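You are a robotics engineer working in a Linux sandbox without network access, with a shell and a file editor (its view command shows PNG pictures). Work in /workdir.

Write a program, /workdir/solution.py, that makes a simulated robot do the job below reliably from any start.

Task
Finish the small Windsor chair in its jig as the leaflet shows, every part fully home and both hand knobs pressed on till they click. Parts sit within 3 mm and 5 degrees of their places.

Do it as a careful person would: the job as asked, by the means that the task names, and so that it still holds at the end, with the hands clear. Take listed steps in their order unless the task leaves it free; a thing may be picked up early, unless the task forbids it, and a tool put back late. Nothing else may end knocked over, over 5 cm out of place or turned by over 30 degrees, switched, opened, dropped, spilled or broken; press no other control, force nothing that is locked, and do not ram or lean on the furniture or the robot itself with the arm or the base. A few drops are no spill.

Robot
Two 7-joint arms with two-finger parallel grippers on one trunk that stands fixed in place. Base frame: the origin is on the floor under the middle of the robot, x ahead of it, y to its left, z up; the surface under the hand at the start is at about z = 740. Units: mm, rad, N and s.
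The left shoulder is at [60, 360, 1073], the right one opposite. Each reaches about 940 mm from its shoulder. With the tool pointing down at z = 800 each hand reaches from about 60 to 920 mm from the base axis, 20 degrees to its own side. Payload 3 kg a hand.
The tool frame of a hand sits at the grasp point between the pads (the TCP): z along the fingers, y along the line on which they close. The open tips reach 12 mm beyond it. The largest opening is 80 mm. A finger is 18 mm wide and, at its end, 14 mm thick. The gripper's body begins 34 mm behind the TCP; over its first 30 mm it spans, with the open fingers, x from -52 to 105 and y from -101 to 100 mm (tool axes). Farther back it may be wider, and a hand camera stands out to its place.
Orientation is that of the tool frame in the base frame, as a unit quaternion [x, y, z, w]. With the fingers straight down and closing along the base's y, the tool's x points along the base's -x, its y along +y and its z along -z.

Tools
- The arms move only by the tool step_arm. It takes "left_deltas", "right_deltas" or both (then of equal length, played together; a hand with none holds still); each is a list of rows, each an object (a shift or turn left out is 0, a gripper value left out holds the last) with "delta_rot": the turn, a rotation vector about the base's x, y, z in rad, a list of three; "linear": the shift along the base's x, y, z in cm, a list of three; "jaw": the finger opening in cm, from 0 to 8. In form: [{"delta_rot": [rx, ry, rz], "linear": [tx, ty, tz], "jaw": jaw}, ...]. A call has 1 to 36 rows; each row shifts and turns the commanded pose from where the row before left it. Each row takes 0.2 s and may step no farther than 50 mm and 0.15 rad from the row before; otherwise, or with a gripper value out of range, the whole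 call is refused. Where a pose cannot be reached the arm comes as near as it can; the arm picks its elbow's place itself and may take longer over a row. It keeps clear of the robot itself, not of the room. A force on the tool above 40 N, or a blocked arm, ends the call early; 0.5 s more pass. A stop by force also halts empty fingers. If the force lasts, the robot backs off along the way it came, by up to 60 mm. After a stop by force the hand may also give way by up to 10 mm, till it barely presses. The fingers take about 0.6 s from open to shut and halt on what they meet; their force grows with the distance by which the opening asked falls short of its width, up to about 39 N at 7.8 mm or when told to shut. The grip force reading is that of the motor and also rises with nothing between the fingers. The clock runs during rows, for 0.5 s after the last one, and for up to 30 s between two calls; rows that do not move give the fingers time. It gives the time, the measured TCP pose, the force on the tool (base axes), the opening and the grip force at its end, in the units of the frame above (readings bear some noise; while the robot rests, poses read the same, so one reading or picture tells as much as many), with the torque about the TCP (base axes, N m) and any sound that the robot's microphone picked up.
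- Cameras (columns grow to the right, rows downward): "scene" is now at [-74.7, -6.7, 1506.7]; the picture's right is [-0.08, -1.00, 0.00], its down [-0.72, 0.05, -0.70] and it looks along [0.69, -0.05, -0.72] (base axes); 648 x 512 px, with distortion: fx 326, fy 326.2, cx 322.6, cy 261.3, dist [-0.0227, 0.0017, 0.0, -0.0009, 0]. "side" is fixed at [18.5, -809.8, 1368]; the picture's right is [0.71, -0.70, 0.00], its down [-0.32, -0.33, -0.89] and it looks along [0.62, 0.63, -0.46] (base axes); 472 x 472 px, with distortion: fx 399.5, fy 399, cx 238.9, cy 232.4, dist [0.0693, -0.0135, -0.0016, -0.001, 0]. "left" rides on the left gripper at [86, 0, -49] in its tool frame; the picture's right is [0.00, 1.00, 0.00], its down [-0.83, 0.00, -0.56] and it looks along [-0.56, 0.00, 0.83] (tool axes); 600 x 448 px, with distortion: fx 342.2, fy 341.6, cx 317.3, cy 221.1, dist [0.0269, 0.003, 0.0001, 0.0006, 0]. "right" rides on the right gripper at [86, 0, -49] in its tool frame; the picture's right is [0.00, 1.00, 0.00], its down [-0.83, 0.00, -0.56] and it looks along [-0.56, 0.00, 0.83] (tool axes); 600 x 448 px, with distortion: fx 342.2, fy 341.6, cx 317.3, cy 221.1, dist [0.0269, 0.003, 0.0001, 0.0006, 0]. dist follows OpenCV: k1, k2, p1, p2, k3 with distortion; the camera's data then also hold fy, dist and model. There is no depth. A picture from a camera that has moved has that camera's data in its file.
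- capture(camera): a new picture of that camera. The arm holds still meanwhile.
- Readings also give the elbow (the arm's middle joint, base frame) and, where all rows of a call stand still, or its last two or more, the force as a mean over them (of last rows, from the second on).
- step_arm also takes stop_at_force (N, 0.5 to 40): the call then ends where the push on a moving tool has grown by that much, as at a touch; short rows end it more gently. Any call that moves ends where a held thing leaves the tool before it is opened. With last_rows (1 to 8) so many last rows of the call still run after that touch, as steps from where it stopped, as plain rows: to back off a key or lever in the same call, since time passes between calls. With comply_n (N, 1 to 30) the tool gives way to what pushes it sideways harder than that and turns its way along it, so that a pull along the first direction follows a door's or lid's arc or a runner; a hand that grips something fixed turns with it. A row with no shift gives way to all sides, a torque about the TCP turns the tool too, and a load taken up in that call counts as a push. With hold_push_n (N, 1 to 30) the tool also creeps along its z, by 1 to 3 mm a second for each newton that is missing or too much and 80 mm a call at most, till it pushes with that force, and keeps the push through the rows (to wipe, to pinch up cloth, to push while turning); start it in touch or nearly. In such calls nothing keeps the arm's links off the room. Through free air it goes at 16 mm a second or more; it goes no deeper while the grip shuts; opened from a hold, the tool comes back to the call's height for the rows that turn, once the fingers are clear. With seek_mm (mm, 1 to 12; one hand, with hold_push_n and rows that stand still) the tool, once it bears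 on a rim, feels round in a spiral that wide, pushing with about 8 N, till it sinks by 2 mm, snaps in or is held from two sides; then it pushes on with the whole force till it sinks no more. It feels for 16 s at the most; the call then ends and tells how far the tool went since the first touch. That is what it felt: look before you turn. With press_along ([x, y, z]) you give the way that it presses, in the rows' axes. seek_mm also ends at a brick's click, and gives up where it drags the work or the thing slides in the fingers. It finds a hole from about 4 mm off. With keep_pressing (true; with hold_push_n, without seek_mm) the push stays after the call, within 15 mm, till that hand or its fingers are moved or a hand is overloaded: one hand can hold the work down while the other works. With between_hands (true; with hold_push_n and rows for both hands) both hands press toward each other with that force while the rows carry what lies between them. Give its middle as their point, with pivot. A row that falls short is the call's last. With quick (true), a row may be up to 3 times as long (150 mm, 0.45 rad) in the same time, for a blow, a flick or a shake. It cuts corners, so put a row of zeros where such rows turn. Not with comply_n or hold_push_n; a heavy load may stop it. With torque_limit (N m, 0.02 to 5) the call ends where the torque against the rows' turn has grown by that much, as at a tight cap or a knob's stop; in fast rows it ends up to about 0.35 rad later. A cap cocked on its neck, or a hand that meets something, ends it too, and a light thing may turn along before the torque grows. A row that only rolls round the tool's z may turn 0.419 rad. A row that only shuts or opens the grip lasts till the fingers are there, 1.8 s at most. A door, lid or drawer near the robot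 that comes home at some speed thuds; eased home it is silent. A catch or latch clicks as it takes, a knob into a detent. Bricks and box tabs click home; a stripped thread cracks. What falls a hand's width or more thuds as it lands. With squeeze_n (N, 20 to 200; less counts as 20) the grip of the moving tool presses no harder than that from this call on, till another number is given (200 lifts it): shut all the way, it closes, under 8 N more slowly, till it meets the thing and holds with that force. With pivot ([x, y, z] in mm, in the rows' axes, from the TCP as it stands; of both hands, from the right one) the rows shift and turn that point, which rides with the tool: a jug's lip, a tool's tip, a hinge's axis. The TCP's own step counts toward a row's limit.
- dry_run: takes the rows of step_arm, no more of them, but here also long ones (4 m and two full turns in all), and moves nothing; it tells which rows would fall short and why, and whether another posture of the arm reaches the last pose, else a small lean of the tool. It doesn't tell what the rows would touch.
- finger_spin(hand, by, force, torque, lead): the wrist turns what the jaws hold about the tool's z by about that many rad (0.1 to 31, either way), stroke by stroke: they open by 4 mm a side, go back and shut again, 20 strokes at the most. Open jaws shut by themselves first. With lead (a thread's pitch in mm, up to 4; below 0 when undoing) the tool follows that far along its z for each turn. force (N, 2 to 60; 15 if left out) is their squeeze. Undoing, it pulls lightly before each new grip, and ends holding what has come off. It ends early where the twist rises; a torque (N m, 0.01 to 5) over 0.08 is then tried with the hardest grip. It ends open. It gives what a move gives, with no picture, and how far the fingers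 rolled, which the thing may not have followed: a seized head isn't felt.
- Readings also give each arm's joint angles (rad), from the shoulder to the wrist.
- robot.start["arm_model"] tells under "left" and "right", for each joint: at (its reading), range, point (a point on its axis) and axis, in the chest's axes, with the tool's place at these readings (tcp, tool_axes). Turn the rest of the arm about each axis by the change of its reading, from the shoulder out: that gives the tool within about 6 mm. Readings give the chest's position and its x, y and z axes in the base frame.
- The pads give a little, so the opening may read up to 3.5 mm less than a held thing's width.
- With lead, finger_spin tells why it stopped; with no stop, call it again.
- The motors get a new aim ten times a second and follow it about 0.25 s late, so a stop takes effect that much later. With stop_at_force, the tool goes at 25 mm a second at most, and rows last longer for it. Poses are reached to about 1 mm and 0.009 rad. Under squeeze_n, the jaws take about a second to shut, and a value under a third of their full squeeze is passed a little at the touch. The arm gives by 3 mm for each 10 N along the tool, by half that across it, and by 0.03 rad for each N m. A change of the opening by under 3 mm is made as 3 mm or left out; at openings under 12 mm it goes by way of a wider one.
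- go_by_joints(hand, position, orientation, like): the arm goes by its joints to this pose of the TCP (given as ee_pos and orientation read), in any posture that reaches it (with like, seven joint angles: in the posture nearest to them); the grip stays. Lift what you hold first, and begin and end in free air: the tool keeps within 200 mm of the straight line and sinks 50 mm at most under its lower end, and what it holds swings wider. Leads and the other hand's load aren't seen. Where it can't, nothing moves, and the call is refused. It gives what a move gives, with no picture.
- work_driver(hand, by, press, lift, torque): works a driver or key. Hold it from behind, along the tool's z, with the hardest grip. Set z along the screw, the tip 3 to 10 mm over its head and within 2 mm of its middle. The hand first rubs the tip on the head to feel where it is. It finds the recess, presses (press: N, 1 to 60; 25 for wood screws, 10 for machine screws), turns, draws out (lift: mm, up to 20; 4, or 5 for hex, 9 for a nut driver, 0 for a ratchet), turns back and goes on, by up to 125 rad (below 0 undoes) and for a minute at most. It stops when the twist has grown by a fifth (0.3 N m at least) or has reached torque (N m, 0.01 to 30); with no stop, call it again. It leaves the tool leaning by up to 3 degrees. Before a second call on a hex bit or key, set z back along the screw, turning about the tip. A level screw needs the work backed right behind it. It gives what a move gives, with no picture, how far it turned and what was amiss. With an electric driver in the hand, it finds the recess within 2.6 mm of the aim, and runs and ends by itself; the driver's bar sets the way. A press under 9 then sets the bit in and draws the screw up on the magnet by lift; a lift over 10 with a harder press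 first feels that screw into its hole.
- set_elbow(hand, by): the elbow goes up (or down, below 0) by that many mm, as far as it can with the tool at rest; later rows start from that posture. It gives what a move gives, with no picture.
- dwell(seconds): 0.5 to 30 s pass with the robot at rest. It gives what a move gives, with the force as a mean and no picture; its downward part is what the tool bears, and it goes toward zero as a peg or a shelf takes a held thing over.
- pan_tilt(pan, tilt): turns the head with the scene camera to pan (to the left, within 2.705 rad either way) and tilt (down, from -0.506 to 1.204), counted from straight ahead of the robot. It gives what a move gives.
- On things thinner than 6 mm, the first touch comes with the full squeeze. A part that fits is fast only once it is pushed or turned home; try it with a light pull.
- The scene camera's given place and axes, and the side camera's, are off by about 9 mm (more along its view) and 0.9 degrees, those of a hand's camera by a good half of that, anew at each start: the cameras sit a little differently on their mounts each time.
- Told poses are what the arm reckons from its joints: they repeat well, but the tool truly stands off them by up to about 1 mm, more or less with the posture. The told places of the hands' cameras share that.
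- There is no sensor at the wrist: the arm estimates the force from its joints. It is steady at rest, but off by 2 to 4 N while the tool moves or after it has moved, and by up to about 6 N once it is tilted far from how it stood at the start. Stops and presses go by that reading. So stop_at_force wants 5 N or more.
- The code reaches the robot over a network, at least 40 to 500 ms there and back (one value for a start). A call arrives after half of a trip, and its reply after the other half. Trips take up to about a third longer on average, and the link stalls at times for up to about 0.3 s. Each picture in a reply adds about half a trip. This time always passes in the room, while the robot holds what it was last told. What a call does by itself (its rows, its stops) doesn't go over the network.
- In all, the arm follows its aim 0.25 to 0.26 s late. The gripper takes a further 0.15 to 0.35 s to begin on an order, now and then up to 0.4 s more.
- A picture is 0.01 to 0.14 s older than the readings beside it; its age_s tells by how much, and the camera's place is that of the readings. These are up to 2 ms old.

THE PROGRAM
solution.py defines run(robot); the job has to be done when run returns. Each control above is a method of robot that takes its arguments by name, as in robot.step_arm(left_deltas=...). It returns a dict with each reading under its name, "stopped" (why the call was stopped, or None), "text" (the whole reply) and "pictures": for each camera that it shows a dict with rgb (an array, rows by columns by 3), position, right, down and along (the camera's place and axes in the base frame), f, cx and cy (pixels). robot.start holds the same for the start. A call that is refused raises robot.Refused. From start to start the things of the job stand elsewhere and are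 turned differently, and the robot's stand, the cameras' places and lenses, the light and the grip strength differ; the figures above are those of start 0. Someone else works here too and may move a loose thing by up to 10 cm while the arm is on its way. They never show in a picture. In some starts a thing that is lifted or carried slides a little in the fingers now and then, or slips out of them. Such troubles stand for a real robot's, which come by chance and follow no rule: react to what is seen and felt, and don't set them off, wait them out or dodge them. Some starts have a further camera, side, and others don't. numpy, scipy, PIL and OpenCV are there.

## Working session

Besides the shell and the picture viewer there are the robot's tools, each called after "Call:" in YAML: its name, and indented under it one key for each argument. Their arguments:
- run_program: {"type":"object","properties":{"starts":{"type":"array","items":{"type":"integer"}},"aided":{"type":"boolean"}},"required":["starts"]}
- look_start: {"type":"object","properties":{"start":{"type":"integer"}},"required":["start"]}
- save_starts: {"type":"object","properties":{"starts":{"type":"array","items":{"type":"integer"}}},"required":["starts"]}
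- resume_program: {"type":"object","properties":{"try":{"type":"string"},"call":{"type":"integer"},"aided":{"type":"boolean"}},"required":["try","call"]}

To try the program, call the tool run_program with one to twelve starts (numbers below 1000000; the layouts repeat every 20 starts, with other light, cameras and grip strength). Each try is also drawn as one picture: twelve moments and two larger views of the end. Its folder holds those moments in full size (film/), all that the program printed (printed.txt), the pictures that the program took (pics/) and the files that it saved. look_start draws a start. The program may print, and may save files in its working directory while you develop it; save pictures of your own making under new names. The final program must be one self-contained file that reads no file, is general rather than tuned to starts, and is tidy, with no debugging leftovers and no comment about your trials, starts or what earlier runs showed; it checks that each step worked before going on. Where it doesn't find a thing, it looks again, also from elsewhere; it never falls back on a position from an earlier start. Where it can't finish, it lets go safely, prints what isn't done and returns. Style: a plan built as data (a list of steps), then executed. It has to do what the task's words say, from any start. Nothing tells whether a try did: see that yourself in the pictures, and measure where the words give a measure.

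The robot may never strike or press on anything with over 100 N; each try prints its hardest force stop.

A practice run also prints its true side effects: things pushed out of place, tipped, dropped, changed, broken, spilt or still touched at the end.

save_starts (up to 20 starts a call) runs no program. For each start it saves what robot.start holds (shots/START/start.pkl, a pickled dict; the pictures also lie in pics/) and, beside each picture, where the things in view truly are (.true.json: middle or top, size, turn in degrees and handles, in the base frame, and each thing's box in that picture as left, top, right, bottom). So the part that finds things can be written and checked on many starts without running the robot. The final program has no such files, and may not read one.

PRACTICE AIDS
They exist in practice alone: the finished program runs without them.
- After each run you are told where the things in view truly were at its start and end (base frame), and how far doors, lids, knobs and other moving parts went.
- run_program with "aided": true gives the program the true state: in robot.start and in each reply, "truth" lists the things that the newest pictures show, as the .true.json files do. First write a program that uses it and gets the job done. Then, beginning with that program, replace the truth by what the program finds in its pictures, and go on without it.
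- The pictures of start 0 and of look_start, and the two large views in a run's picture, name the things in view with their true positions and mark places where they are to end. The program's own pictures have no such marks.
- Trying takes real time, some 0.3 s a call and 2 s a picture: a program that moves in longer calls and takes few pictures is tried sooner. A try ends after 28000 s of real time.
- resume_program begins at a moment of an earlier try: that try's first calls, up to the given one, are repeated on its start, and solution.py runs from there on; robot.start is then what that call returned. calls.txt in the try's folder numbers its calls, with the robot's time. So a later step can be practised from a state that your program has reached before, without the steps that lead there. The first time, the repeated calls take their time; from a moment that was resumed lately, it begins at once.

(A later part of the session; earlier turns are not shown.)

```bash
cd /workdir && cat src/d_arm.py
```

```text
# ---------------------------------------------------------------- hands

CAMERA = Pose((86, 0, -49), np.array([[0, 1, 0], [-0.8264, 0, -0.5631], [-0.5631, 0, 0.8264]]).T)
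BODY = np.array([[(-21, 21), (-102, 102), (-66, -34)], [(-32, 32), (-104, 104), (-112, -66)],
                 [(-53, -20), (-17, 17), (-82, -42)], [(76, 109), (-15, 15), (-82, -47)],
                 [(20, 80), (-8, 8), (-97, -62)], [(-45, 45), (-26, 26), (-295, -105)],
                 [(-36, 36), (-36, 36), (-295, -105)], [(-26, 26), (-45, 45), (-295, -105)],
                 [(-28, 28), (0, 92), (-148, -108)]], float)
UPPER_ARM, FOREARM, WRIST_OFFSET, HAND_LENGTH, ELBOW_KINK = 326.6, 392.8, 88.0, 207.0, 0.2116
# Balls round the forearm, as (back from the wrist, toward its flat side, radius).
FOREARM_BALLS = np.array([(0, 0, 60), (0, 75, 56), (95, 75, 50), (180, 45, 56), (265, 10, 64), (370, 0, 85)], float)


@cache
def ball(radius):
    return Shape([lathe(list(radius * heading(np.arange(-60.0, 61, 30))[:, 1::-1]), sides=10)], spacing=25)


def hand_boxes(opening):
    """The hand as blocks in its tool frame: two finger tips, two finger roots, then the body."""
    w = opening / 2
    return np.concatenate([[[(-9, 9), (w, w + 14), (-12, 12)], [(-9, 9), (-w - 14, -w), (-12, 12)],
                            [(-10, 10), (w + 6, w + 26), (-34, -12)], [(-10, 10), (-w - 26, -w - 6), (-34, -12)]], BODY])


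@cache
def hand_shape(opening):
    return Shape([box(*b) for b in hand_boxes(opening)], spacing=14)


def aimed(target, azimuth, elevation, distance, aside=0.0, ahead=0.0):
    """The tool pose from which the hand's camera looks down at a target."""
    R = hand_axes(azimuth, 55.7 - elevation)
    eye = np.asarray(target, float) - R @ CAMERA.R @ (aside, ahead, distance)
    return Pose(eye - R @ CAMERA.p, R)


MOVED = "isn't where it was"


class Hopeless(Exception):
    """The job can't be finished."""


class Trouble(Exception):
    """Something didn't go as planned; it is worth another try."""


class Blocked(Trouble):
    """A hand can't get to where it should."""


class Bumped(Trouble):
    """A hand has met something on its way."""


class Lost(Trouble):
    """A part isn't where it was thought to be."""

    def __init__(self, thing, how=MOVED):
        super().__init__(f"the {thing.kind.name} {how}")
        thing.lost, thing.measured = True, False


class Fallen(Lost):
    """A part is lost and may lie any way up."""

    def __init__(self, thing, how):
        super().__init__(thing, how)
        thing.fallen = True


@dataclass
class Load:
    """What a hand holds: the thing, its pose in the tool's frame and its width between the fingers."""
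    thing: object
    pose: Pose
    width: float


@dataclass
class Posture:
    """How an arm stands: its wrist and elbow, the direction of its forearm and that of the forearm's flat side."""
    wrist: np.ndarray
    elbow: np.ndarray
    forearm: np.ndarray
    flat: np.ndarray

    @property
    def centres(self):
        return self.wrist + FOREARM_BALLS[:, :2] @ np.array([-self.forearm, self.flat])

    @property
    def balls(self):
        return [(ball(radius), Pose(centre)) for centre, radius in zip(self.centres, FOREARM_BALLS[:, 2])]


class Hand:
    """One arm with its gripper and camera. All poses are in the seat's frame, in which the robot stands at base."""

    def __init__(self, robot, side, readings):
        self.robot, self.side, self.readings = robot, side, readings
        self.sign = 1 if side == "left" else -1
        self.base, self.mount = Pose(), Pose()
        self.rest = Pose((450, 450 * self.sign, 1150), hand_axes(0))
        self.load = None
        self.failures = []
        self.clicked = False

    def reading(self, name):
        return np.array(self.readings[f"{self.side}_{name}"], float)

    @property
    def model(self):
        return self.readings["arm_model"][self.side]

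    @property
    def pose(self):
        return self.base * Pose(self.reading("ee_pos"), Rotation.from_quat(self.reading("orientation")).as_matrix())

    @property
    def opening(self):
        return float(self.reading("opening"))

    @property
    def force(self):
        return self.base.R @ self.reading("contact_force")

    @property
    def shoulder(self):
        return self.base((60, 360 * self.sign, 1073))

    @property
    def shape(self):
        return hand_shape(round(self.opening))

    def azimuth(self, pose):
        """The hand's heading, counted so that the wrist's end stops don't lie between any two of them."""
        middle = bearing(pose.p - self.shoulder) - 45 * self.sign
        return middle + wrap(bearing(pose.R[:, 1]) - 90 - middle)

    @property
    def posture(self):
        """How the arm stands now, from its joint readings."""
        model = self.model
        link, points, axes = self.base * Pose(self.readings["chest position"]), [], []
        for point, axis, angle in zip(model["point"], model["axis"], self.reading("joint angles") - model["at"]):
            points.append(link(point))
            axes.append(link.R @ axis)
            R = turn(angle * np.array(axis))
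            link = link * Pose(point - R @ point, R)
        return Posture(points[5], points[3], -self.sign * axes[4], -self.sign * axes[5])

    def posture_at(self, pose):
        """How the arm would stand in this pose with its elbow up."""
        z, shoulder = pose.R[:, 2], self.shoulder
        flange = pose.p - HAND_LENGTH * z
        out = unit((flange - shoulder) * (1, 1, 0))
        across = unit(out - z * (out @ z))
        for _ in range(4):
            line = flange - WRIST_OFFSET * across - shoulder
            length = min(max(np.linalg.norm(line), 150), UPPER_ARM + FOREARM - 0.5)
            ahead = line / np.linalg.norm(line)
            down = unit(ahead * ahead[2] - Z)
            bend = np.arccos((length ** 2 + FOREARM ** 2 - UPPER_ARM ** 2) / (2 * length * FOREARM))
            forearm = np.cos(bend + ELBOW_KINK) * ahead + np.sin(bend + ELBOW_KINK) * down
            across = unit(forearm - z * (forearm @ z) + 0.3 * across)
        wrist = flange - WRIST_OFFSET * across
        elbow = wrist - FOREARM * (np.cos(bend) * ahead + np.sin(bend) * down)
        return Posture(wrist, elbow, forearm, self.sign * np.cross(z, across))

    def strain(self, pose):
        """How near the arm is to its limits in this pose: 0 is at ease, over 1 out of reach."""
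        posture = self.posture_at(pose)
        line = posture.wrist - self.shoulder
        length, twist = np.linalg.norm(line), self.sign * (self.azimuth(pose) - bearing(pose.p - self.shoulder))
        sideways = unit((-line[1], line[0], 0))
        raised, rolled_over = np.cross(pose.R[:, 2], posture.forearm) @ sideways, self.sign * posture.flat @ sideways
        return max(0, (length - 650) / 55, (350 - length) / 80, (twist - 75) / 32, (-165 - twist) / 32,
                   (raised + 0.1) / 0.6, 0.98 * rolled_over, (330 - self.base.local(pose.p)[0]) / 110)

    def failures_near(self, pose):
        """How often the hand has lately failed in a pose much like this one."""
        return sum(pose.near(other, 80) for other in self.failures)

    def between(self, here, there, pace=45.0):
        """Evenly spaced poses that lead from here to there."""
        a, b = self.azimuth(here), self.azimuth(there)
        first = about(Z, -a) @ here.R
        rest = Rotation.from_matrix(about(Z, -b) @ there.R @ first.T).as_rotvec()
        angle = np.hypot(np.radians(b - a), np.linalg.norm(rest)) + min(np.radians(abs(b - a)), abs(rest[2]))
        n = int(max(np.linalg.norm(there.p - here.p) / pace, angle / (0.003 * min(pace, 45)))) + 1
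        return [Pose(here.p + s * (there.p - here.p), about(Z, a + s * (b - a)) @ turn(s * rest) @ first)
                for s in np.arange(1, n + 1) / n]

    def through(self, poses, pace=45.0):
        path = [self.pose]
        for there in poses:
            if not path[-1].near(there, 0.05):
                path += self.between(path[-1], there, pace)
        return path

    def row(self, step):
        return {"linear": list(step[:3] @ self.base.R / 10), "delta_rot": list(step[3:] @ self.base.R)}

    def call(self, control, **arguments):
        try:
            reply = getattr(self.robot, control)(**arguments)
        except self.robot.Refused as refusal:
            raise Trouble(f"the robot refused {control}: {refusal}") from refusal
        self.readings.update(reply)
        self.clicked |= any(sound in str(reply.get("heard")) for sound in ("snap", "click"))
        counted(self, control, reply)  #D
        return reply

    def play(self, rows, **options):
        for first in range(0, len(rows), 36):
            reply = self.call("step_arm", **{f"{self.side}_deltas": rows[first:first + 36]}, **options)
            if self.load and self.opening < 0.4 * self.load.width:
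                thing = self.load.thing
                thing.pose, self.load = self.pose * self.load.pose, None
                raise Fallen(thing, "slipped out of the fingers")
            if reply["stopped"]:
                break
        return reply

    def reaches(self, *poses):
        """Asks the robot whether the hand can go through these poses."""
        path = self.through(poses)
        path = path[:-1:len(path) // 35 + 1] + path[-1:]
        rows = [self.row(a.to(b)) for a, b in zip(path, path[1:])]
        if not rows:
            return True
        reply = self.call("dry_run", **{f"{self.side}_deltas": rows})
        short(self, path, reply)  #D
        return "fall short" not in reply["text"]

    def go(self, *poses, pace=45.0, jaw=None):
        """Moves through the poses at pace mm a row and makes sure that the hand has arrived."""
        path = self.through(poses, pace)
        if len(path) == 1 and jaw is None:
            return
        rows = [self.row(a.to(b)) for a, b in zip(path, path[1:])] + [self.row(np.zeros(6))]
        if jaw is not None:
            rows[0]["jaw"] = jaw / 10
        reply = self.play(rows)
        off = self.pose.to(path[-1])
        if reply["stopped"]:
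            raise Bumped(f"the {self.side} hand was {reply['stopped']}")
        if np.linalg.norm(off[:3]) > 8 or np.linalg.norm(off[3:]) > 0.08:
            raise Blocked(f"the {self.side} hand didn't arrive")

    def follow(self, way, jaw=None):
        """Goes along a way, putting the elbow right before and after its last stretch."""
        pace = 35 if self.load else 45
        self.go(*way[:-1], pace=pace, jaw=jaw)
        self.raise_elbow()
        if not way[-1].near(way[-2], 0.05):
            self.go(way[-1], pace=pace)
            self.raise_elbow()

    def raise_elbow(self):
        """Brings the elbow back up if it has swung aside."""
        for _ in range(2):
            posture = self.posture
            aside = (posture.elbow - self.shoulder) @ unit(np.cross(Z, posture.wrist - self.shoulder))
            if abs(aside) > 45:
                self.call("set_elbow", hand=self.side, by=300)
                note("  elbow", self.side, aside, self.reading("joint angles"), self.posture.wrist - self.posture_at(self.pose).wrist)  #D

    @property
    def winding(self):
        """How far the upper arm or the forearm has turned about itself."""
        joints = np.abs(self.reading("joint angles"))
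        return max(joints[2], joints[4] - 0.9)

    def unwind(self):
        """Goes to the place of rest by the joints, so that the arm is straight again; this needs free air."""
        try:
            self.call("go_by_joints", hand=self.side, position=list(self.rest.p), like=self.model["at"],
                      orientation=list(Rotation.from_matrix(self.rest.R).as_quat()))
        except Trouble as e:  #R         except Trouble:
            note("  unwind refused", e)  #D
            self.go(self.base * self.rest)
        note("  unwound", self.side, self.reading("joint angles"))  #D

    def shift(self, by, pace=45.0, **options):
        """Shifts the hand without turning it."""
        n = int(np.linalg.norm(by) / pace) + 1
        return self.play([self.row(np.r_[by, 0, 0, 0] / n)] * n, **options)

    def settle(self, target, point=(0, 0, 0), within=0.35):
        """Shifts the hand till a point that rides with it is at the target."""
        for _ in range(3):
            off = target - self.pose(point)
            if np.linalg.norm(off * (1, 1, 0.4)) < within:
                break
            self.shift(off)

    def grip(self, opening, **options):
        return self.play([{"jaw": opening / 10}], **options)

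    def release(self, opening):
        """Opens the fingers and draws them back."""
        self.load = None
        self.grip(opening)
        self.shift(-60 * self.pose.R[:, 2], 15)

    def look(self):
        view = View(self.call("capture", camera=self.side)["pictures"][self.side], self.base, self.mount)
        view.hand = self.pose
        return view.behind([(Shape(self.shape.solids[:4]), self.pose)], 5)
```

```bash
cd /workdir && cat src/f_plan.py
```

```text
# ---------------------------------------------------------------- planning

ROOMY = 25.0
AWKWARD = 5.0


@dataclass(eq=False)
class Thing:
    """Something on the bench. Parts have a kind, and a holder and a slot in it while they belong in the rack or the block."""
    shape: Shape
    pose: Pose
    kind: Kind = None
    holder: object = None
    slot: Pose = None
    home: bool = False
    measured: bool = False
    lost: bool = False
    fallen: bool = False
    upturned: bool = False

    @property
    def points(self):
        return self.pose(self.shape.points)

    @property
    def lies(self):
        return self.pose.lean > 45


@dataclass
class Grasp:
    """How a hand takes a thing and sets it in: the thing's pose at both ends, as turned for this hold."""
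    hand: Hand
    thing: Thing
    hold: Hold
    start: Pose
    goal: Pose
    final: bool


def ranked(options, extra):
    """Yields (cost, item) pairs from the best on, with extra(item) added to each cost; infinite ones are left out."""
    heap = [(cost, k, False, item) for k, (cost, item) in enumerate(options) if cost < np.inf]
    heapq.heapify(heap)
    while heap:
        cost, k, complete, item = heapq.heappop(heap)
        if complete:
            yield cost, item
        elif (cost := cost + extra(item)) < np.inf:
            heapq.heappush(heap, (cost, k, True, item))


def cheapest(options, extra):
    return next(ranked(options, extra), (np.inf, None))


def effort(hand, poses):
    strain = max(hand.strain(pose) for pose in poses)
    return 3 * strain ** 2 + 8 * max(map(hand.failures_near, poses)) if strain < 1 else np.inf


def crowding(gap):
    return (max(0, 20 - gap) / 8) ** 2 if gap > 5 else np.inf


class Room:
    """The space round a hand, given by points on all that it must keep clear of."""

    def __init__(self, hand, things):
        self.hand = hand
        self.points = np.concatenate([pose(shape.points) for shape, pose in things])
        self.tree = cKDTree(self.points)

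    def gap(self, pose, opening):
        """How far the hand and forearm stay from everything; the fingers need less room, and next to none below."""
        boxes = hand_boxes(opening)
        middles, halves = boxes.mean(2), np.diff(boxes)[..., 0] / 2
        middles[:4] += 4 * pose.R[2]
        lowest = pose(middles)[:, 2] - halves @ np.abs(pose.R[2])
        q = pose.local(self.points[self.points[:, 2] > lowest.min() - 2 * ROOMY]).astype(np.float32)
        q = q[(np.abs(q - (28, 0, -140)) < (81 + ROOMY, 104 + ROOMY, 155 + ROOMY)).all(1)]
        outside = np.maximum(np.abs(q[:, None] - middles) - halves, 0)
        gaps = np.minimum(np.sqrt((outside ** 2).sum(2).min(0, initial=1e4)), lowest - BENCH + 3)
        arm = self.tree.query(self.hand.posture_at(pose).centres, distance_upper_bound=130)[0] - FOREARM_BALLS[:, 2]
        return min(2.5 * gaps[:4].min(), gaps[4:].min(), arm.min() - 10)

    def loaded_gap(self, pose, opening):
        gap, load = self.gap(pose, opening), self.hand.load
        if load:
            points = (pose * load.pose)(load.thing.shape.points[::3])
            gap = min(gap, self.tree.query(points, distance_upper_bound=2 * ROOMY)[0].min(), points[:, 2].min() - BENCH)
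        return gap

    def blocked(self, eye, targets):
        """The share of the lines of sight that pass close by something."""
        lines = [target + unit(eye - target) * np.arange(25, np.linalg.norm(eye - target), 5)[:, None] for target in targets]
        return np.mean([self.tree.query(line, distance_upper_bound=9)[0].min() < 9 for line in lines])

    def route(self, goal, opening):
        """A short way to the goal that keeps its distance: up, across (perhaps round the front) and down."""
        hand, here = self.hand, self.hand.pose
        ends = [(end.p, 0.8 * self.loaded_gap(end, opening) - 1) for end in (here, goal)]
        strain = max(1.0, hand.strain(here) + 0.1)

        def fault(way):
            worst = 0
            for pose in hand.through(way, 20)[1:]:
                wanted = min([ROOMY] + [gap + 0.25 * np.linalg.norm((pose.p - end)[:2]) for end, gap in ends])
                gap = self.loaded_gap(pose, opening)
                if gap < min(0.5 * wanted, wanted - 4):
                    return np.inf
                worst = max(worst, 150 * (wanted - gap), 2000 * (hand.strain(pose) - strain))
            return worst

        options = []
        for height in np.arange(min(here.p[2], goal.p[2]), 430, 30):
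            first, last = (end.shifted(max(0, height - end.p[2]) * Z) for end in (here, goal))
            across = hand.between(first, last)
            for detour in (0 * X, -80 * X, 80 * hand.sign * Y - 80 * X, 160 * hand.sign * Y - 80 * X):
                way = [first, across[(len(across) - 1) // 2].shifted(detour), last, goal]
                options.append((np.linalg.norm(np.diff([here.p] + [w.p for w in way], axis=0), axis=1).sum(), way))
        return next((way for _, way in islice(ranked(options, fault), 5) if hand.reaches(*way)), None)

    def vantage(self, targets, azimuth, elevation, distance, aside, sight):
        """A pose from which the hand sees the targets past all that is in sight, as near to the wish as can be."""
        targets = np.reshape(targets, (-1, 3))
        options = [((a / 35) ** 2 + ((e - elevation) / 15) ** 2 + 6 * (d - 1), (azimuth + a, e, d * distance))
                   for a in range(-170, 180, 10) for e in elevation + np.arange(-50, 51, 10) if 12 < e < 92
                   for d in (1, 1.15, 1.3, 1.6, 2)]

        def trouble(option):
            pose = aimed(targets.mean(0), *option, aside)
            cost = effort(self.hand, [pose])
            if cost == np.inf or self.gap(pose, 80) < ROOMY:
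                return np.inf
            return cost + 5 * sight.blocked(pose(CAMERA.p), targets)

        option = cheapest(options, trouble)[1]
        if option is None:
            raise Blocked(f"the {self.hand.side} hand finds no place to look from")
        return aimed(targets.mean(0), *option, aside)


def rise(kind, pose, hold):
    """How far a hand must go up from its hold till the fingers are well over the part."""
    return max(80 if hold.slanted else 40, pose(kind.shape.points)[:, 2].max() - (pose * hold.tool).p[2] + 35)


def best_spin(room, kind, pose, hold, stroke, span):
    """The cost and the pose of a part, turned so that the hand has most room to come down on it with this hold."""
    hand, heights = room.hand, np.arange(0, stroke + rise(kind, pose, hold) + 1, 20)

    def crowded(spun):
        worst, tool, up = 0, spun * hold.tool, hold.way_up(spun)
        for height in heights:
            if worst < np.inf:
                worst = max(worst, crowding(room.gap(tool.shifted(height * up), span + 12)))
        return worst

    options = []
    for spun in (pose * level(0, 0, 0, spin) for spin in kind.spins):
        tool = spun * hold.tool
        if abs(tool.R[2, 1]) < 0.15 and tool.R[2, 2] < -0.4:
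            twist = wrap(hand.azimuth(tool) - bearing(tool.p - hand.shoulder))
            options.append((effort(hand, [tool, tool.shifted(heights[-1] * Z)]) + (twist / 120) ** 2, spun))
    return cheapest(options, crowded)


class Planner:
    """Chooses among hands, parts and holds; rooms holds a room for each (hand, part) that may be used."""

    def __init__(self, rooms):
        self.rooms, self.known = rooms, {}

    def placing(self, hand, thing, hold, pose, stroke=0):
        if (hand, hold, pose, stroke) not in self.known:
            self.known[hand, hold, pose, stroke] = best_spin(self.rooms[hand, thing], thing.kind, pose, replace(hold, slanted=False), stroke, hold.width)
        return self.known[hand, hold, pose, stroke]

    def taking(self, hand, thing, hold, pose):
        if (hand, hold, pose) not in self.known:
            room = self.rooms[hand, thing]
            cost, start = best_spin(room, thing.kind, hold.squared(pose), hold, 0, hold.span)
            if start and hold.skew:
                swept = [hold.squared(pose, share)(thing.shape.points) for share in (0.5, 0.75, 1)]
                lifted = [swept[-1] + height * hold.way_up(start) for height in range(30, 200, 15)]
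                rubs, snags = ((room.tree.query(points, distance_upper_bound=5)[0] < 4).mean() for points in (swept, lifted))
                cost, start = (np.inf, None) if snags > 0.002 else (cost + min(6, 100 * rubs), start)
            self.known[hand, hold, pose] = cost, start
        return self.known[hand, hold, pose]

    def move(self, goal, final, start=None):
        """The cost and the best grasp for taking a part to the goal, from where it is or from start."""
        grasps = {}

        def both_ends(option):
            hand, thing, hold = option
            if final and self.placing(hand, thing, hold, goal, thing.kind.stroke)[1] is None:
                return np.inf
            taking, taken = self.taking(hand, thing, hold, start or thing.pose)
            if taken is None:
                return np.inf
            placing, placed = self.placing(hand, thing, hold, goal, thing.kind.stroke * final)
            grasps[option] = Grasp(hand, thing, hold, taken, placed, final)
            return placing + taking

        options = [(hold.cost * (1 if final else 0.5) + np.linalg.norm(thing.pose.p - goal.p) / 1000
                    + 0.5 * (hand.sign * thing.pose.p[1] < 0), (hand, thing, hold)) for hand, thing in self.rooms
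                   for hold in (thing.kind.rescues if thing.lies and not final else thing.kind.holds)]
        cost, option = cheapest(options, both_ends)
        return cost, grasps.get(option)

    def relay(self, spots, home):
        """The cost and the best grasp for moving a part to a spot from where it is then taken home, or else toward one."""
        def onward(spot):
            return self.move(home, True, spot)[0]

        def best(ahead):
            ways = ((max(AWKWARD, cost + ahead(spot) + there), grasp) for cost, spot in spots if ahead(spot) < np.inf
                    for there, grasp in [self.move(spot, False)] if grasp)
            return min(islice(ways, 30), key=lambda way: way[0], default=None)

        handy = any(onward(spot) < np.inf for _, spot in spots)
        return handy and (best(onward) or best(lambda spot: 4 * AWKWARD)) or (np.inf, None)
```

```bash
cd /workdir && cat src/g_shop.py
```

```text
# ---------------------------------------------------------------- the workshop

BENCH_HEIGHT = 740.0
BENCH_AREA, WORK_AREA = (-320, 300, -640, 480), (-320, 260, -480, 480)
# The heights on which a fallen part may rest: the bench, the jig's foot, the block, the rack, the seat.
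FLOORS = (BENCH, BENCH + 9, BENCH + 17, BENCH + 22, 0)
ALL_ROUND, HALF_ROUND, OTHER_HALF = range(0, 360, 3), range(-90, 90, 3), range(90, 270, 3)
PROPPED = (30, 30, 8, 0.06, 0.06, 0.3)

# Views as (azimuth from the shoulder's bearing, elevation, distance, aside), mirrored for the right hand.
SEAT_VIEWS = [(40, 56, 230, 0), (40, 56, 260, 100), (40, 56, 260, -100), (60, 45, 220, 0), (10, 30, 230, 0),
              (10, 85, 210, 0), (-30, 70, 200, 0), (-40, 35, 230, 0), (-85, 55, 220, 0)]
# Views as (x, y, azimuth, elevation, distance), likewise; each further list is for what the one before didn't show.
BENCH_VIEWS = [[(-110, 60, -20, 75, 400), (40, 260, 0, 75, 460), (0, 260, -70, 65, 440), (-60, 400, 0, 75, 440)],
               [(120, 120, -80, 70, 420), (-150, 250, 20, 80, 380), (-60, 100, -40, 45, 480), (100, 380, -20, 60, 440)]]


def round_about(point, reach):
    return point[0] - reach, point[0] + reach, point[1] - reach, point[1] + reach


def levelled(shape, pose):
    """The pose in which a part that seems to be here would rest flat on the nearest floor."""
    flat = level(0, 0, 0, bearing(pose.R[:, 2])) * shape.lying if pose.lean > 45 else level(0, 0, 0, pose.yaw)
    x, y, z = (pose(shape.points) - flat(shape.points)).mean(0)
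    return flat.shifted((x, y, min(FLOORS, key=lambda floor: abs(floor - z))))


def closest_fit(thing, views):
    """A part's pose, how well it shows and in which guise; it is taken to rest squarely unless it clearly leans."""
    guesses = [(0, thing.pose, PROPPED)] * (thing.kind is RAIL or thing.fallen or thing.holder is not None)
    if thing.kind is not RAIL:
        guesses.append((0.1, levelled(thing.shape, thing.pose) if thing.fallen else thing.pose, FLAT))
    if thing.lies:
        guesses.append((0.07, levelled(thing.shape, thing.pose * Pose(thing.shape.length * Z, about(Y, 180))), FLAT))
    found = [(share + bonus, pose, share, shape) for (bonus, guess, freedom), reach, shape
             in product(guesses, (5, 11), thing.kind.guises if thing.fallen else [thing.shape])
             for pose, share in [fit(shape, guess, views, freedom, reach)]]
    if thing.fallen: note("  fits", [(round(f[0], 2), round(f[1].p[2], 1)) for f in found])  #D
    return max(found, key=lambda f: f[0])[1:]


def holes_show(crest, views):
    """Whether the crest rail lies with its holes up."""
    spots = crest(BOW_CENTRE + BOW_RADIUS * heading(np.arange(-40.0, 41, 10)) + 30 * Z)
    light = np.mean([view.sample(view.rgb, view.project(spots)[None])[0].sum(1) for view in views], 0)
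    note("holes", light[::2] / np.median(light[1::2]))  #D
    return np.median(light[::2]) < 0.85 * np.median(light[1::2])


class Workshop:
    """Both hands and all that is known of the bench."""

    def __init__(self, robot):
        self.robot = robot
        readings = dict(robot.start)
        self.hands = [Hand(robot, side, readings) for side in ("left", "right")]
        self.things = [Thing(SEAT, Pose()), Thing(JIG, Pose())]
        self.top = self.worker = None
        self.earlier = []

    def other(self, hand):
        return self.hands[hand is self.hands[0]]

    def loose(self, kind):
        return [thing for thing in self.things if thing.kind is kind and not thing.home]

    def standing(self, *without):
        held = [hand.load.thing for hand in self.hands if hand.load]
        return [(t.shape, t.pose) for t in self.things if not (t.lost or t in without or t in held)]

    def room(self, hand, also=()):
        other = self.other(hand)
        carried = [(other.load.thing.shape, other.pose * other.load.pose)] if other.load else []
        return Room(hand, self.standing() + [(other.shape, other.pose)] + other.posture.balls + carried + list(also))

    # ------------------------------------------------------------ getting about

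    def find_way(self, hand, goal, opening, parking=()):
        """A clear way to the goal; while there is none, the given hands are sent to rest one after the other."""
        way = self.room(hand).route(goal, opening)
        for parked in parking:
            if way is None:
                self.park(parked, insist=False)
                way = self.room(hand).route(goal, opening)
        return way

    def travel(self, hand, goal, jaw=None, insist=True):
        """Takes a hand to the goal on a clear way; if it insists, room is made for that."""
        if hand.winding > (1.8 if hand.load else 1.3):
            self.park(hand)
        way = self.find_way(hand, goal, max(hand.opening, jaw or 0), [self.other(hand), hand] * insist)
        try:
            if way is None:
                raise Blocked(f"there is no clear way for the {hand.side} hand")
            hand.follow(way, jaw)
        except (Blocked, Bumped) as e:  #R         except (Blocked, Bumped):
            note("  barred", hand.side, e, goal.p)  #D
            hand.failures.append(goal)
            raise

    def park(self, hand, insist=True):
        """Takes a hand to its place of rest; if it insists, the other one goes first where it is in the way."""
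        goal = hand.base * hand.rest
        if not hand.pose.near(goal, 10):
            if way := self.find_way(hand, goal, hand.opening, [self.other(hand)] * insist):
                with suppress(Blocked):
                    hand.follow(way)
            else:
                note("  no way to park", hand.side)  #D
                hand.shift(max(0, goal.p[2] - hand.pose.p[2]) * Z)
        if hand.winding > 0.6 or not hand.pose.near(goal, 10):
            hand.unwind()

    def make_way(self, hand):
        """Sends the other hand aside if it was the one at work till now."""
        if self.worker is self.other(hand):
            self.park(self.worker)
        self.worker = hand

    def visit(self, hand, wish, sight, also=(), insist=True):
        """Takes a hand to a vantage, or to the next best if it can't get there."""
        for tries_left in range(4, -1, -1):
            pose = self.room(hand, also).vantage(*wish, sight)
            try:
                return hand.pose.near(pose, 5) or self.travel(hand, pose, 80, insist)
            except Blocked:
                if not tries_left:
                    raise

    def look(self, hand):
        """A picture from where the hand is, without what the other hand hides."""
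        other = self.other(hand)
        return keep(hand.look().behind([(other.shape, other.pose)], 4), hand)  #R         return hand.look().behind([(other.shape, other.pose)], 4)

    def look_at(self, hand, targets, azimuth, elevation, distance, aside=0.0, without=()):
        sight = Room(hand, [t for t in self.standing(*without) if t[0] is not UNEXPLORED] + [(DISCS, Pose(BENCH * Z))])
        self.visit(hand, (targets, azimuth, elevation, distance, aside), sight)
        return self.look(hand)

    def look_round(self, hand, wishes):
        views = [self.look_at(hand, (x, y * hand.sign, BENCH), azimuth * hand.sign, *rest, without=self.things)
                 for x, y, azimuth, *rest in wishes]
        self.park(hand)
        return views

    def bare(self, views, *without, ahead=0.0):
        """The views without what the known things hide, but for the given ones."""
        return [view.behind([t for t in self.standing(*without) if t[0] is not UNEXPLORED], ahead=ahead) for view in views]

    # ------------------------------------------------------------ finding things

    def find_seat(self):
        """Places the seat roughly from the head's camera, then finely from each hand's."""
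        for hand in self.hands:
            hand.go(hand.rest)
        height = BENCH_HEIGHT - BENCH
        for pan in (None, 0.0, 0.35, -0.35):
            if pan is not None:
                self.hands[0].call("pan_tilt", pan=pan, tilt=0.75)
            view = View(self.hands[0].call("capture", camera="scene")["pictures"]["scene"])
            score, seat = search(SEAT.stencil(2, height) + DISCS.stencil(2, height), [view],
                                 (300, 850, -400, 400), range(-30, 31, 3))[0]
            note("seat", score, ps(seat))  #D
            if score > 0.45:
                break
        else:
            raise Trouble("the seat isn't to be seen")
        for hand in self.hands:
            hand.base = seat.shifted(height * Z).inverse()
        self.things.append(Thing(UNEXPLORED, Pose()))

    def calibrate(self, hand):
        ahead = bearing(-hand.shoulder)
        views = [self.look_at(hand, (0, 0, 0), ahead + azimuth * hand.sign, *rest) for azimuth, *rest in SEAT_VIEWS]
        hand.mount, hand.base = calibrate(views)
        note("calibrated", ps(hand.base.inverse()), hand.mount.to(Pose()))  #D

    def seek(self, shape, views, stencil, yaws, rest=Pose(BENCH * Z), freedom=FLAT, area=BENCH_AREA, **options):
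        """Places where a shape may lie, as (how well it matches, pose), the likeliest first."""
        found = []
        for score, guess in search(stencil, views, area, yaws, **{"count": 5, **options}):
            pose, share = fit(shape, guess * rest, views, freedom)
            found.append((0.5 * (share + score), pose))
        found.sort(key=lambda f: -f[0])
        if not options: note("seek", [(round(s, 2), np.round(p.p).astype(int).tolist(), round(p.yaw)) for s, p in found[:3]])  #D
        return found

    def seek_part(self, kind, views, area=BENCH_AREA):
        """Places where a part may stand upright on the bench."""
        height, freedom = (BENCH + 8, PROPPED) if kind is RAIL else (BENCH, FLAT)
        return self.seek(kind.shape, views, kind.shape.stencil(3, height), [0] if kind is KNOB else ALL_ROUND,
                         Pose(height * Z), freedom, area)

    def seek_fallen(self, kind, views, area):
        """Places where a fallen part may have come to rest, upright or on its side."""
        area, found = np.clip(area, np.repeat(WORK_AREA[::2], 2), np.repeat(WORK_AREA[1::2], 2)), []
        for floor, shape, yaws in product(FLOORS, kind.guises, (HALF_ROUND, OTHER_HALF)):
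            rests = [(shape.stencil(3, floor), Pose())] * kind.stands
            rests += [(shape.side_stencil(floor), shape.lying)] if kind.side else []
            for stencil, rest in rests:
                found += self.seek(shape, views, stencil, yaws, rest.shifted(floor * Z), FLAT if floor == BENCH else PROPPED,
                                   area, count=2, earlier=self.earlier)
        return sorted((f for f in found if f[1](kind.shape.points)[:, 2].min() > BENCH - 3), key=lambda f: -f[0])

    def seek_holder(self, shape, contents, views):
        """The likeliest place of a rack or block, judged by how well its parts show there too."""
        def filled(pose):
            return np.mean([fit(kind.shape, pose * slot, views, FLAT, 3)[1] for kind, slot in contents[::2]])

        places = [(match, pose * level(0, 0, 0, spin)) for (match, pose), spin
                  in product(self.seek(shape, views, shape.stencil(2, BENCH), HALF_ROUND)[:3], (0, 180))]
        return max(((0.4 * match + 0.6 * filled(pose), pose) for match, pose in places), key=lambda f: f[0])

    def take_stock(self, views):
        """Notes the large things that the views show, each hiding its place from the next."""
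        for kind in (RAIL, CREST):
            match, pose = self.seek_part(kind, self.bare(views, ahead=30))[0]
            note(kind.name, match)  #D
            if match < 0.6:
                raise Trouble(f"the {kind.name} isn't to be seen")
            self.things.append(Thing(kind.shape, pose, kind))
        for shape, contents in ((BLOCK, IN_BLOCK), (RACK, IN_RACK)):
            match, pose = self.seek_holder(shape, contents, self.bare(views, ahead=30))
            note(contents[0][0].name, match, ps(pose))  #D
            if match < 0.45:
                raise Trouble(f"the {contents[0][0].name}s aren't to be seen")
            holder = Thing(shape, pose)
            self.things += [holder] + [Thing(kind.shape, pose * slot, kind, holder, slot) for kind, slot in contents]
        foot = [(np.array([[0, 210, BENCH], [0, -210, BENCH]]), WHITE)]
        score, pose = search(foot, self.bare(views, ahead=30), (130, 400, -500, 400), range(-45, 46, 2))[0]
        note("leaflet", score, ps(pose))  #D
        if score > 0.6:
            self.things.append(Thing(LEAFLET, pose.shifted(BENCH * Z)))
        for shape, lowest, yaws in ((OTHER_KIT, 1, HALF_ROUND), (REST, 2, ALL_ROUND)):
            plinth = Shape(shape.solids[:lowest], WALNUT)
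            match, pose = self.seek(plinth, self.bare(views, ahead=30), plinth.stencil(2, BENCH), yaws)[0]
            if match > 0.3:
                self.things.append(Thing(shape, pose))
        for match, pose in self.seek_part(KNOB, self.bare(views, ahead=30)):
            if match > 0.6 and all(np.linalg.norm(pose.p - knob.pose.p) > 15 for knob in self.loose(KNOB)):
                self.things.append(Thing(KNOB.shape, level(*pose.p), KNOB))
        if len(self.loose(KNOB)) < 2:
            raise Trouble("the hand knobs aren't both to be seen")
        self.top = Delaunay(np.concatenate([pose(shape.points)[::5, :2] for shape, pose in self.standing()]))

    def survey(self):
        """Looks over the bench from both hands, and notes the parts and all else that stands there."""
        self.find_seat()
        known, views = self.things[:2], []
        for attempt, wishes in enumerate(BENCH_VIEWS):
            for hand in self.hands:
                if attempt == 0:
                    self.calibrate(hand)
                views += self.look_round(hand, wishes)
            self.things = list(known)
            try:
                self.take_stock(views)
                self.earlier = self.bare(views)
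                return
            except Trouble as missing:
                self.things, trouble = known + [Thing(UNEXPLORED, Pose())], missing
        raise trouble

    def close_views(self, hand, things):
        """Pictures of things that stand together, from close by and from two sides."""
        points = np.concatenate([thing.points for thing in things])
        middle, size = (points.min(0) + points.max(0)) / 2, np.ptp(points, axis=0).max()
        ahead = bearing(middle - hand.shoulder)
        targets = middle + 0.3 * size * np.array([X, -X, Y, -Y])
        return [self.look_at(hand, targets, ahead + aside * hand.sign, elevation, 150 + 0.55 * size, without=things)
                for aside, elevation in [(35, 55), (-35, 55)] + [(0, 85)] * things[0].fallen]

    def inspect(self, hand, things):
        """Measures things that stand together."""
        views = self.close_views(hand, things)
        for thing in things:
            clear = self.bare(views, thing)
            pose, share, shape = closest_fit(thing, clear)
            note("inspect", thing.kind.name, share, ps(pose), pose.p - thing.pose.p, [v.tag for v in views])  #D
            if share > 0.5:
                thing.pose, thing.shape, thing.measured = unrolled(pose) if thing.lies else pose, shape, True
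                thing.upturned = thing.kind is CREST and thing.fallen and holes_show(pose, clear)

    def nearest_hand(self, thing):
        """The hand on a thing's side, with the other one sent aside."""
        hand = self.worker = self.hands[int(thing.points[:, 1].mean() < 0)]
        self.park(self.other(hand))
        return hand

    def lookouts(self, thing):
        """Yields ever more views, with the area that they cover: first of a thing's last place, then of the whole bench."""
        hand, spot = self.nearest_hand(thing), np.r_[thing.points[:, :2].mean(0), BENCH]
        views = [self.look_at(hand, spot, bearing(spot - hand.shoulder) + aside, elevation, 400)
                 for aside, elevation in [(35, 70), (-35, 70)] + [(0, 88)] * thing.fallen]
        yield views, round_about(spot if thing.kind.side else thing.pose.p, 180)
        for wishes in BENCH_VIEWS:
            self.park(self.worker)
            for hand in self.hands:
                views += self.look_round(hand, wishes)
            yield views, round_about(spot, 300)

    def find_holder(self, thing, views, _):
        holder, group = thing.holder, [t for t in self.things if t.holder is thing.holder]
        contents = [(t.kind, t.slot) for t in group]
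        match, pose = self.seek_holder(holder.shape, contents, self.bare(views, holder, *group, ahead=30))
        if match > 0.45:
            holder.pose = pose
            for t in group:
                t.pose, t.measured = pose * t.slot, False
        return match > 0.45

    def find_moved(self, thing, views, area):
        match, thing.pose = self.seek_part(thing.kind, self.bare(views), area)[0]
        return match > 0.6

    def find_fallen(self, thing, views, area):
        """Goes to the likeliest places in turn, till the part shows there clearly from close by."""
        places = [(match - 0.12 * (self.top.find_simplex(middle[:2]) < 0), middle, pose)
                  for match, pose in self.seek_fallen(thing.kind, self.bare(views), area)
                  for middle in [pose(thing.shape.points).mean(0)]]
        note("TRUTH", truth(self.hands[0], thing.kind.name))  #D
        tried, best = [], (0, thing.pose)
        for match, middle, thing.pose in sorted(places, key=lambda f: -f[0]):
            if match < 0.5 or best[0] > 0.75 or len(tried) == 3 or any(np.linalg.norm(middle - other) < 40 for other in tried):
                continue
            tried.append(middle)
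            note("FALLEN?", match, middle, ps(thing.pose), [v.tag for v in views])  #D
            close = self.bare(self.close_views(self.nearest_hand(thing), [thing]))
            reach = 25 if thing.lies else 25 + np.linalg.norm(middle - thing.pose.p)
            found = self.seek_fallen(thing.kind, close, round_about(middle, reach))[:1]
            if found: note("FALLEN close", found[0][0], found[0][1](thing.shape.points).mean(0), ps(found[0][1]), [v.tag for v in close])  #D
            best = max([best] + found, key=lambda f: f[0])
        match, thing.pose = best
        return match > 0.62

    def find_in_slot(self, thing):
        """Looks whether a part that fell has dropped into a free slot of its holder; if not, it no longer has one."""
        holder, thing.holder = thing.holder, None
        taken = [t.slot for t in self.things if t.holder is holder]
        guesses = [replace(thing, pose=holder.pose * slot, holder=holder, slot=slot, fallen=False)
                   for _, slot in (IN_RACK if holder.shape is RACK else IN_BLOCK) if slot not in taken]
        views = self.bare(self.close_views(self.nearest_hand(holder), guesses))
        share, pose, slot = max(((share, pose, guess.slot) for guess in guesses
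                                 for pose, share, _ in [closest_fit(guess, views)]), key=lambda f: f[0])
        note("in slot?", share, ps(pose), slot.p, [v.tag for v in views])  #D
        if share > 0.65:
            thing.pose, thing.holder, thing.slot, thing.fallen = pose, holder, slot, False
        return share > 0.65

    def refind(self, thing):
        """Finds a part that isn't where it was, or the holder in which it stands."""
        if not (thing.fallen and thing.holder and self.find_in_slot(thing)):
            find = self.find_holder if thing.holder else self.find_fallen if thing.fallen else self.find_moved
            if not any(find(thing, *lookout) for lookout in self.lookouts(thing)):
                raise Hopeless(f"the {thing.kind.name} isn't to be seen anywhere")
        thing.lost = False

    def free_spots(self, thing, *shunned):
        """Poses in which a part may be laid on the bench, well away from the shunned things, as (cost, pose), the best first."""
        filled = self.standing(thing) + [(ball(70), Pose(t.points.mean(0))) for t in shunned]
        others = cKDTree(np.concatenate([pose(shape.points)[:, :2] for shape, pose in filled]))
        places = np.array(list(product(range(-260, 200, 25), range(-450, 451, 25))), float)
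        spots = []
        for yaw in range(0, 360, 30):
            rest = level(0, 0, BENCH, yaw) * (thing.shape.lying if thing.lies or not thing.kind.stands else Pose())
            middle = rest(thing.shape.points)[:, :2].mean(0)
            outlines = places[:, None] + (rest(thing.shape.points[::17])[:, :2] - middle)
            gaps = others.query(outlines, distance_upper_bound=60)[0].min(1).clip(0, 60)
            costs = np.linalg.norm(places - thing.points[:, :2].mean(0), axis=1) / 400 + (60 - gaps) / 30
            free = (gaps > 15) & (self.top.find_simplex(outlines) >= 0).all(1)
            spots += [(cost, rest.shifted(np.r_[place - middle, 0])) for cost, place in zip(costs[free], places[free])]
        return sorted(spots, key=lambda spot: spot[0])
```

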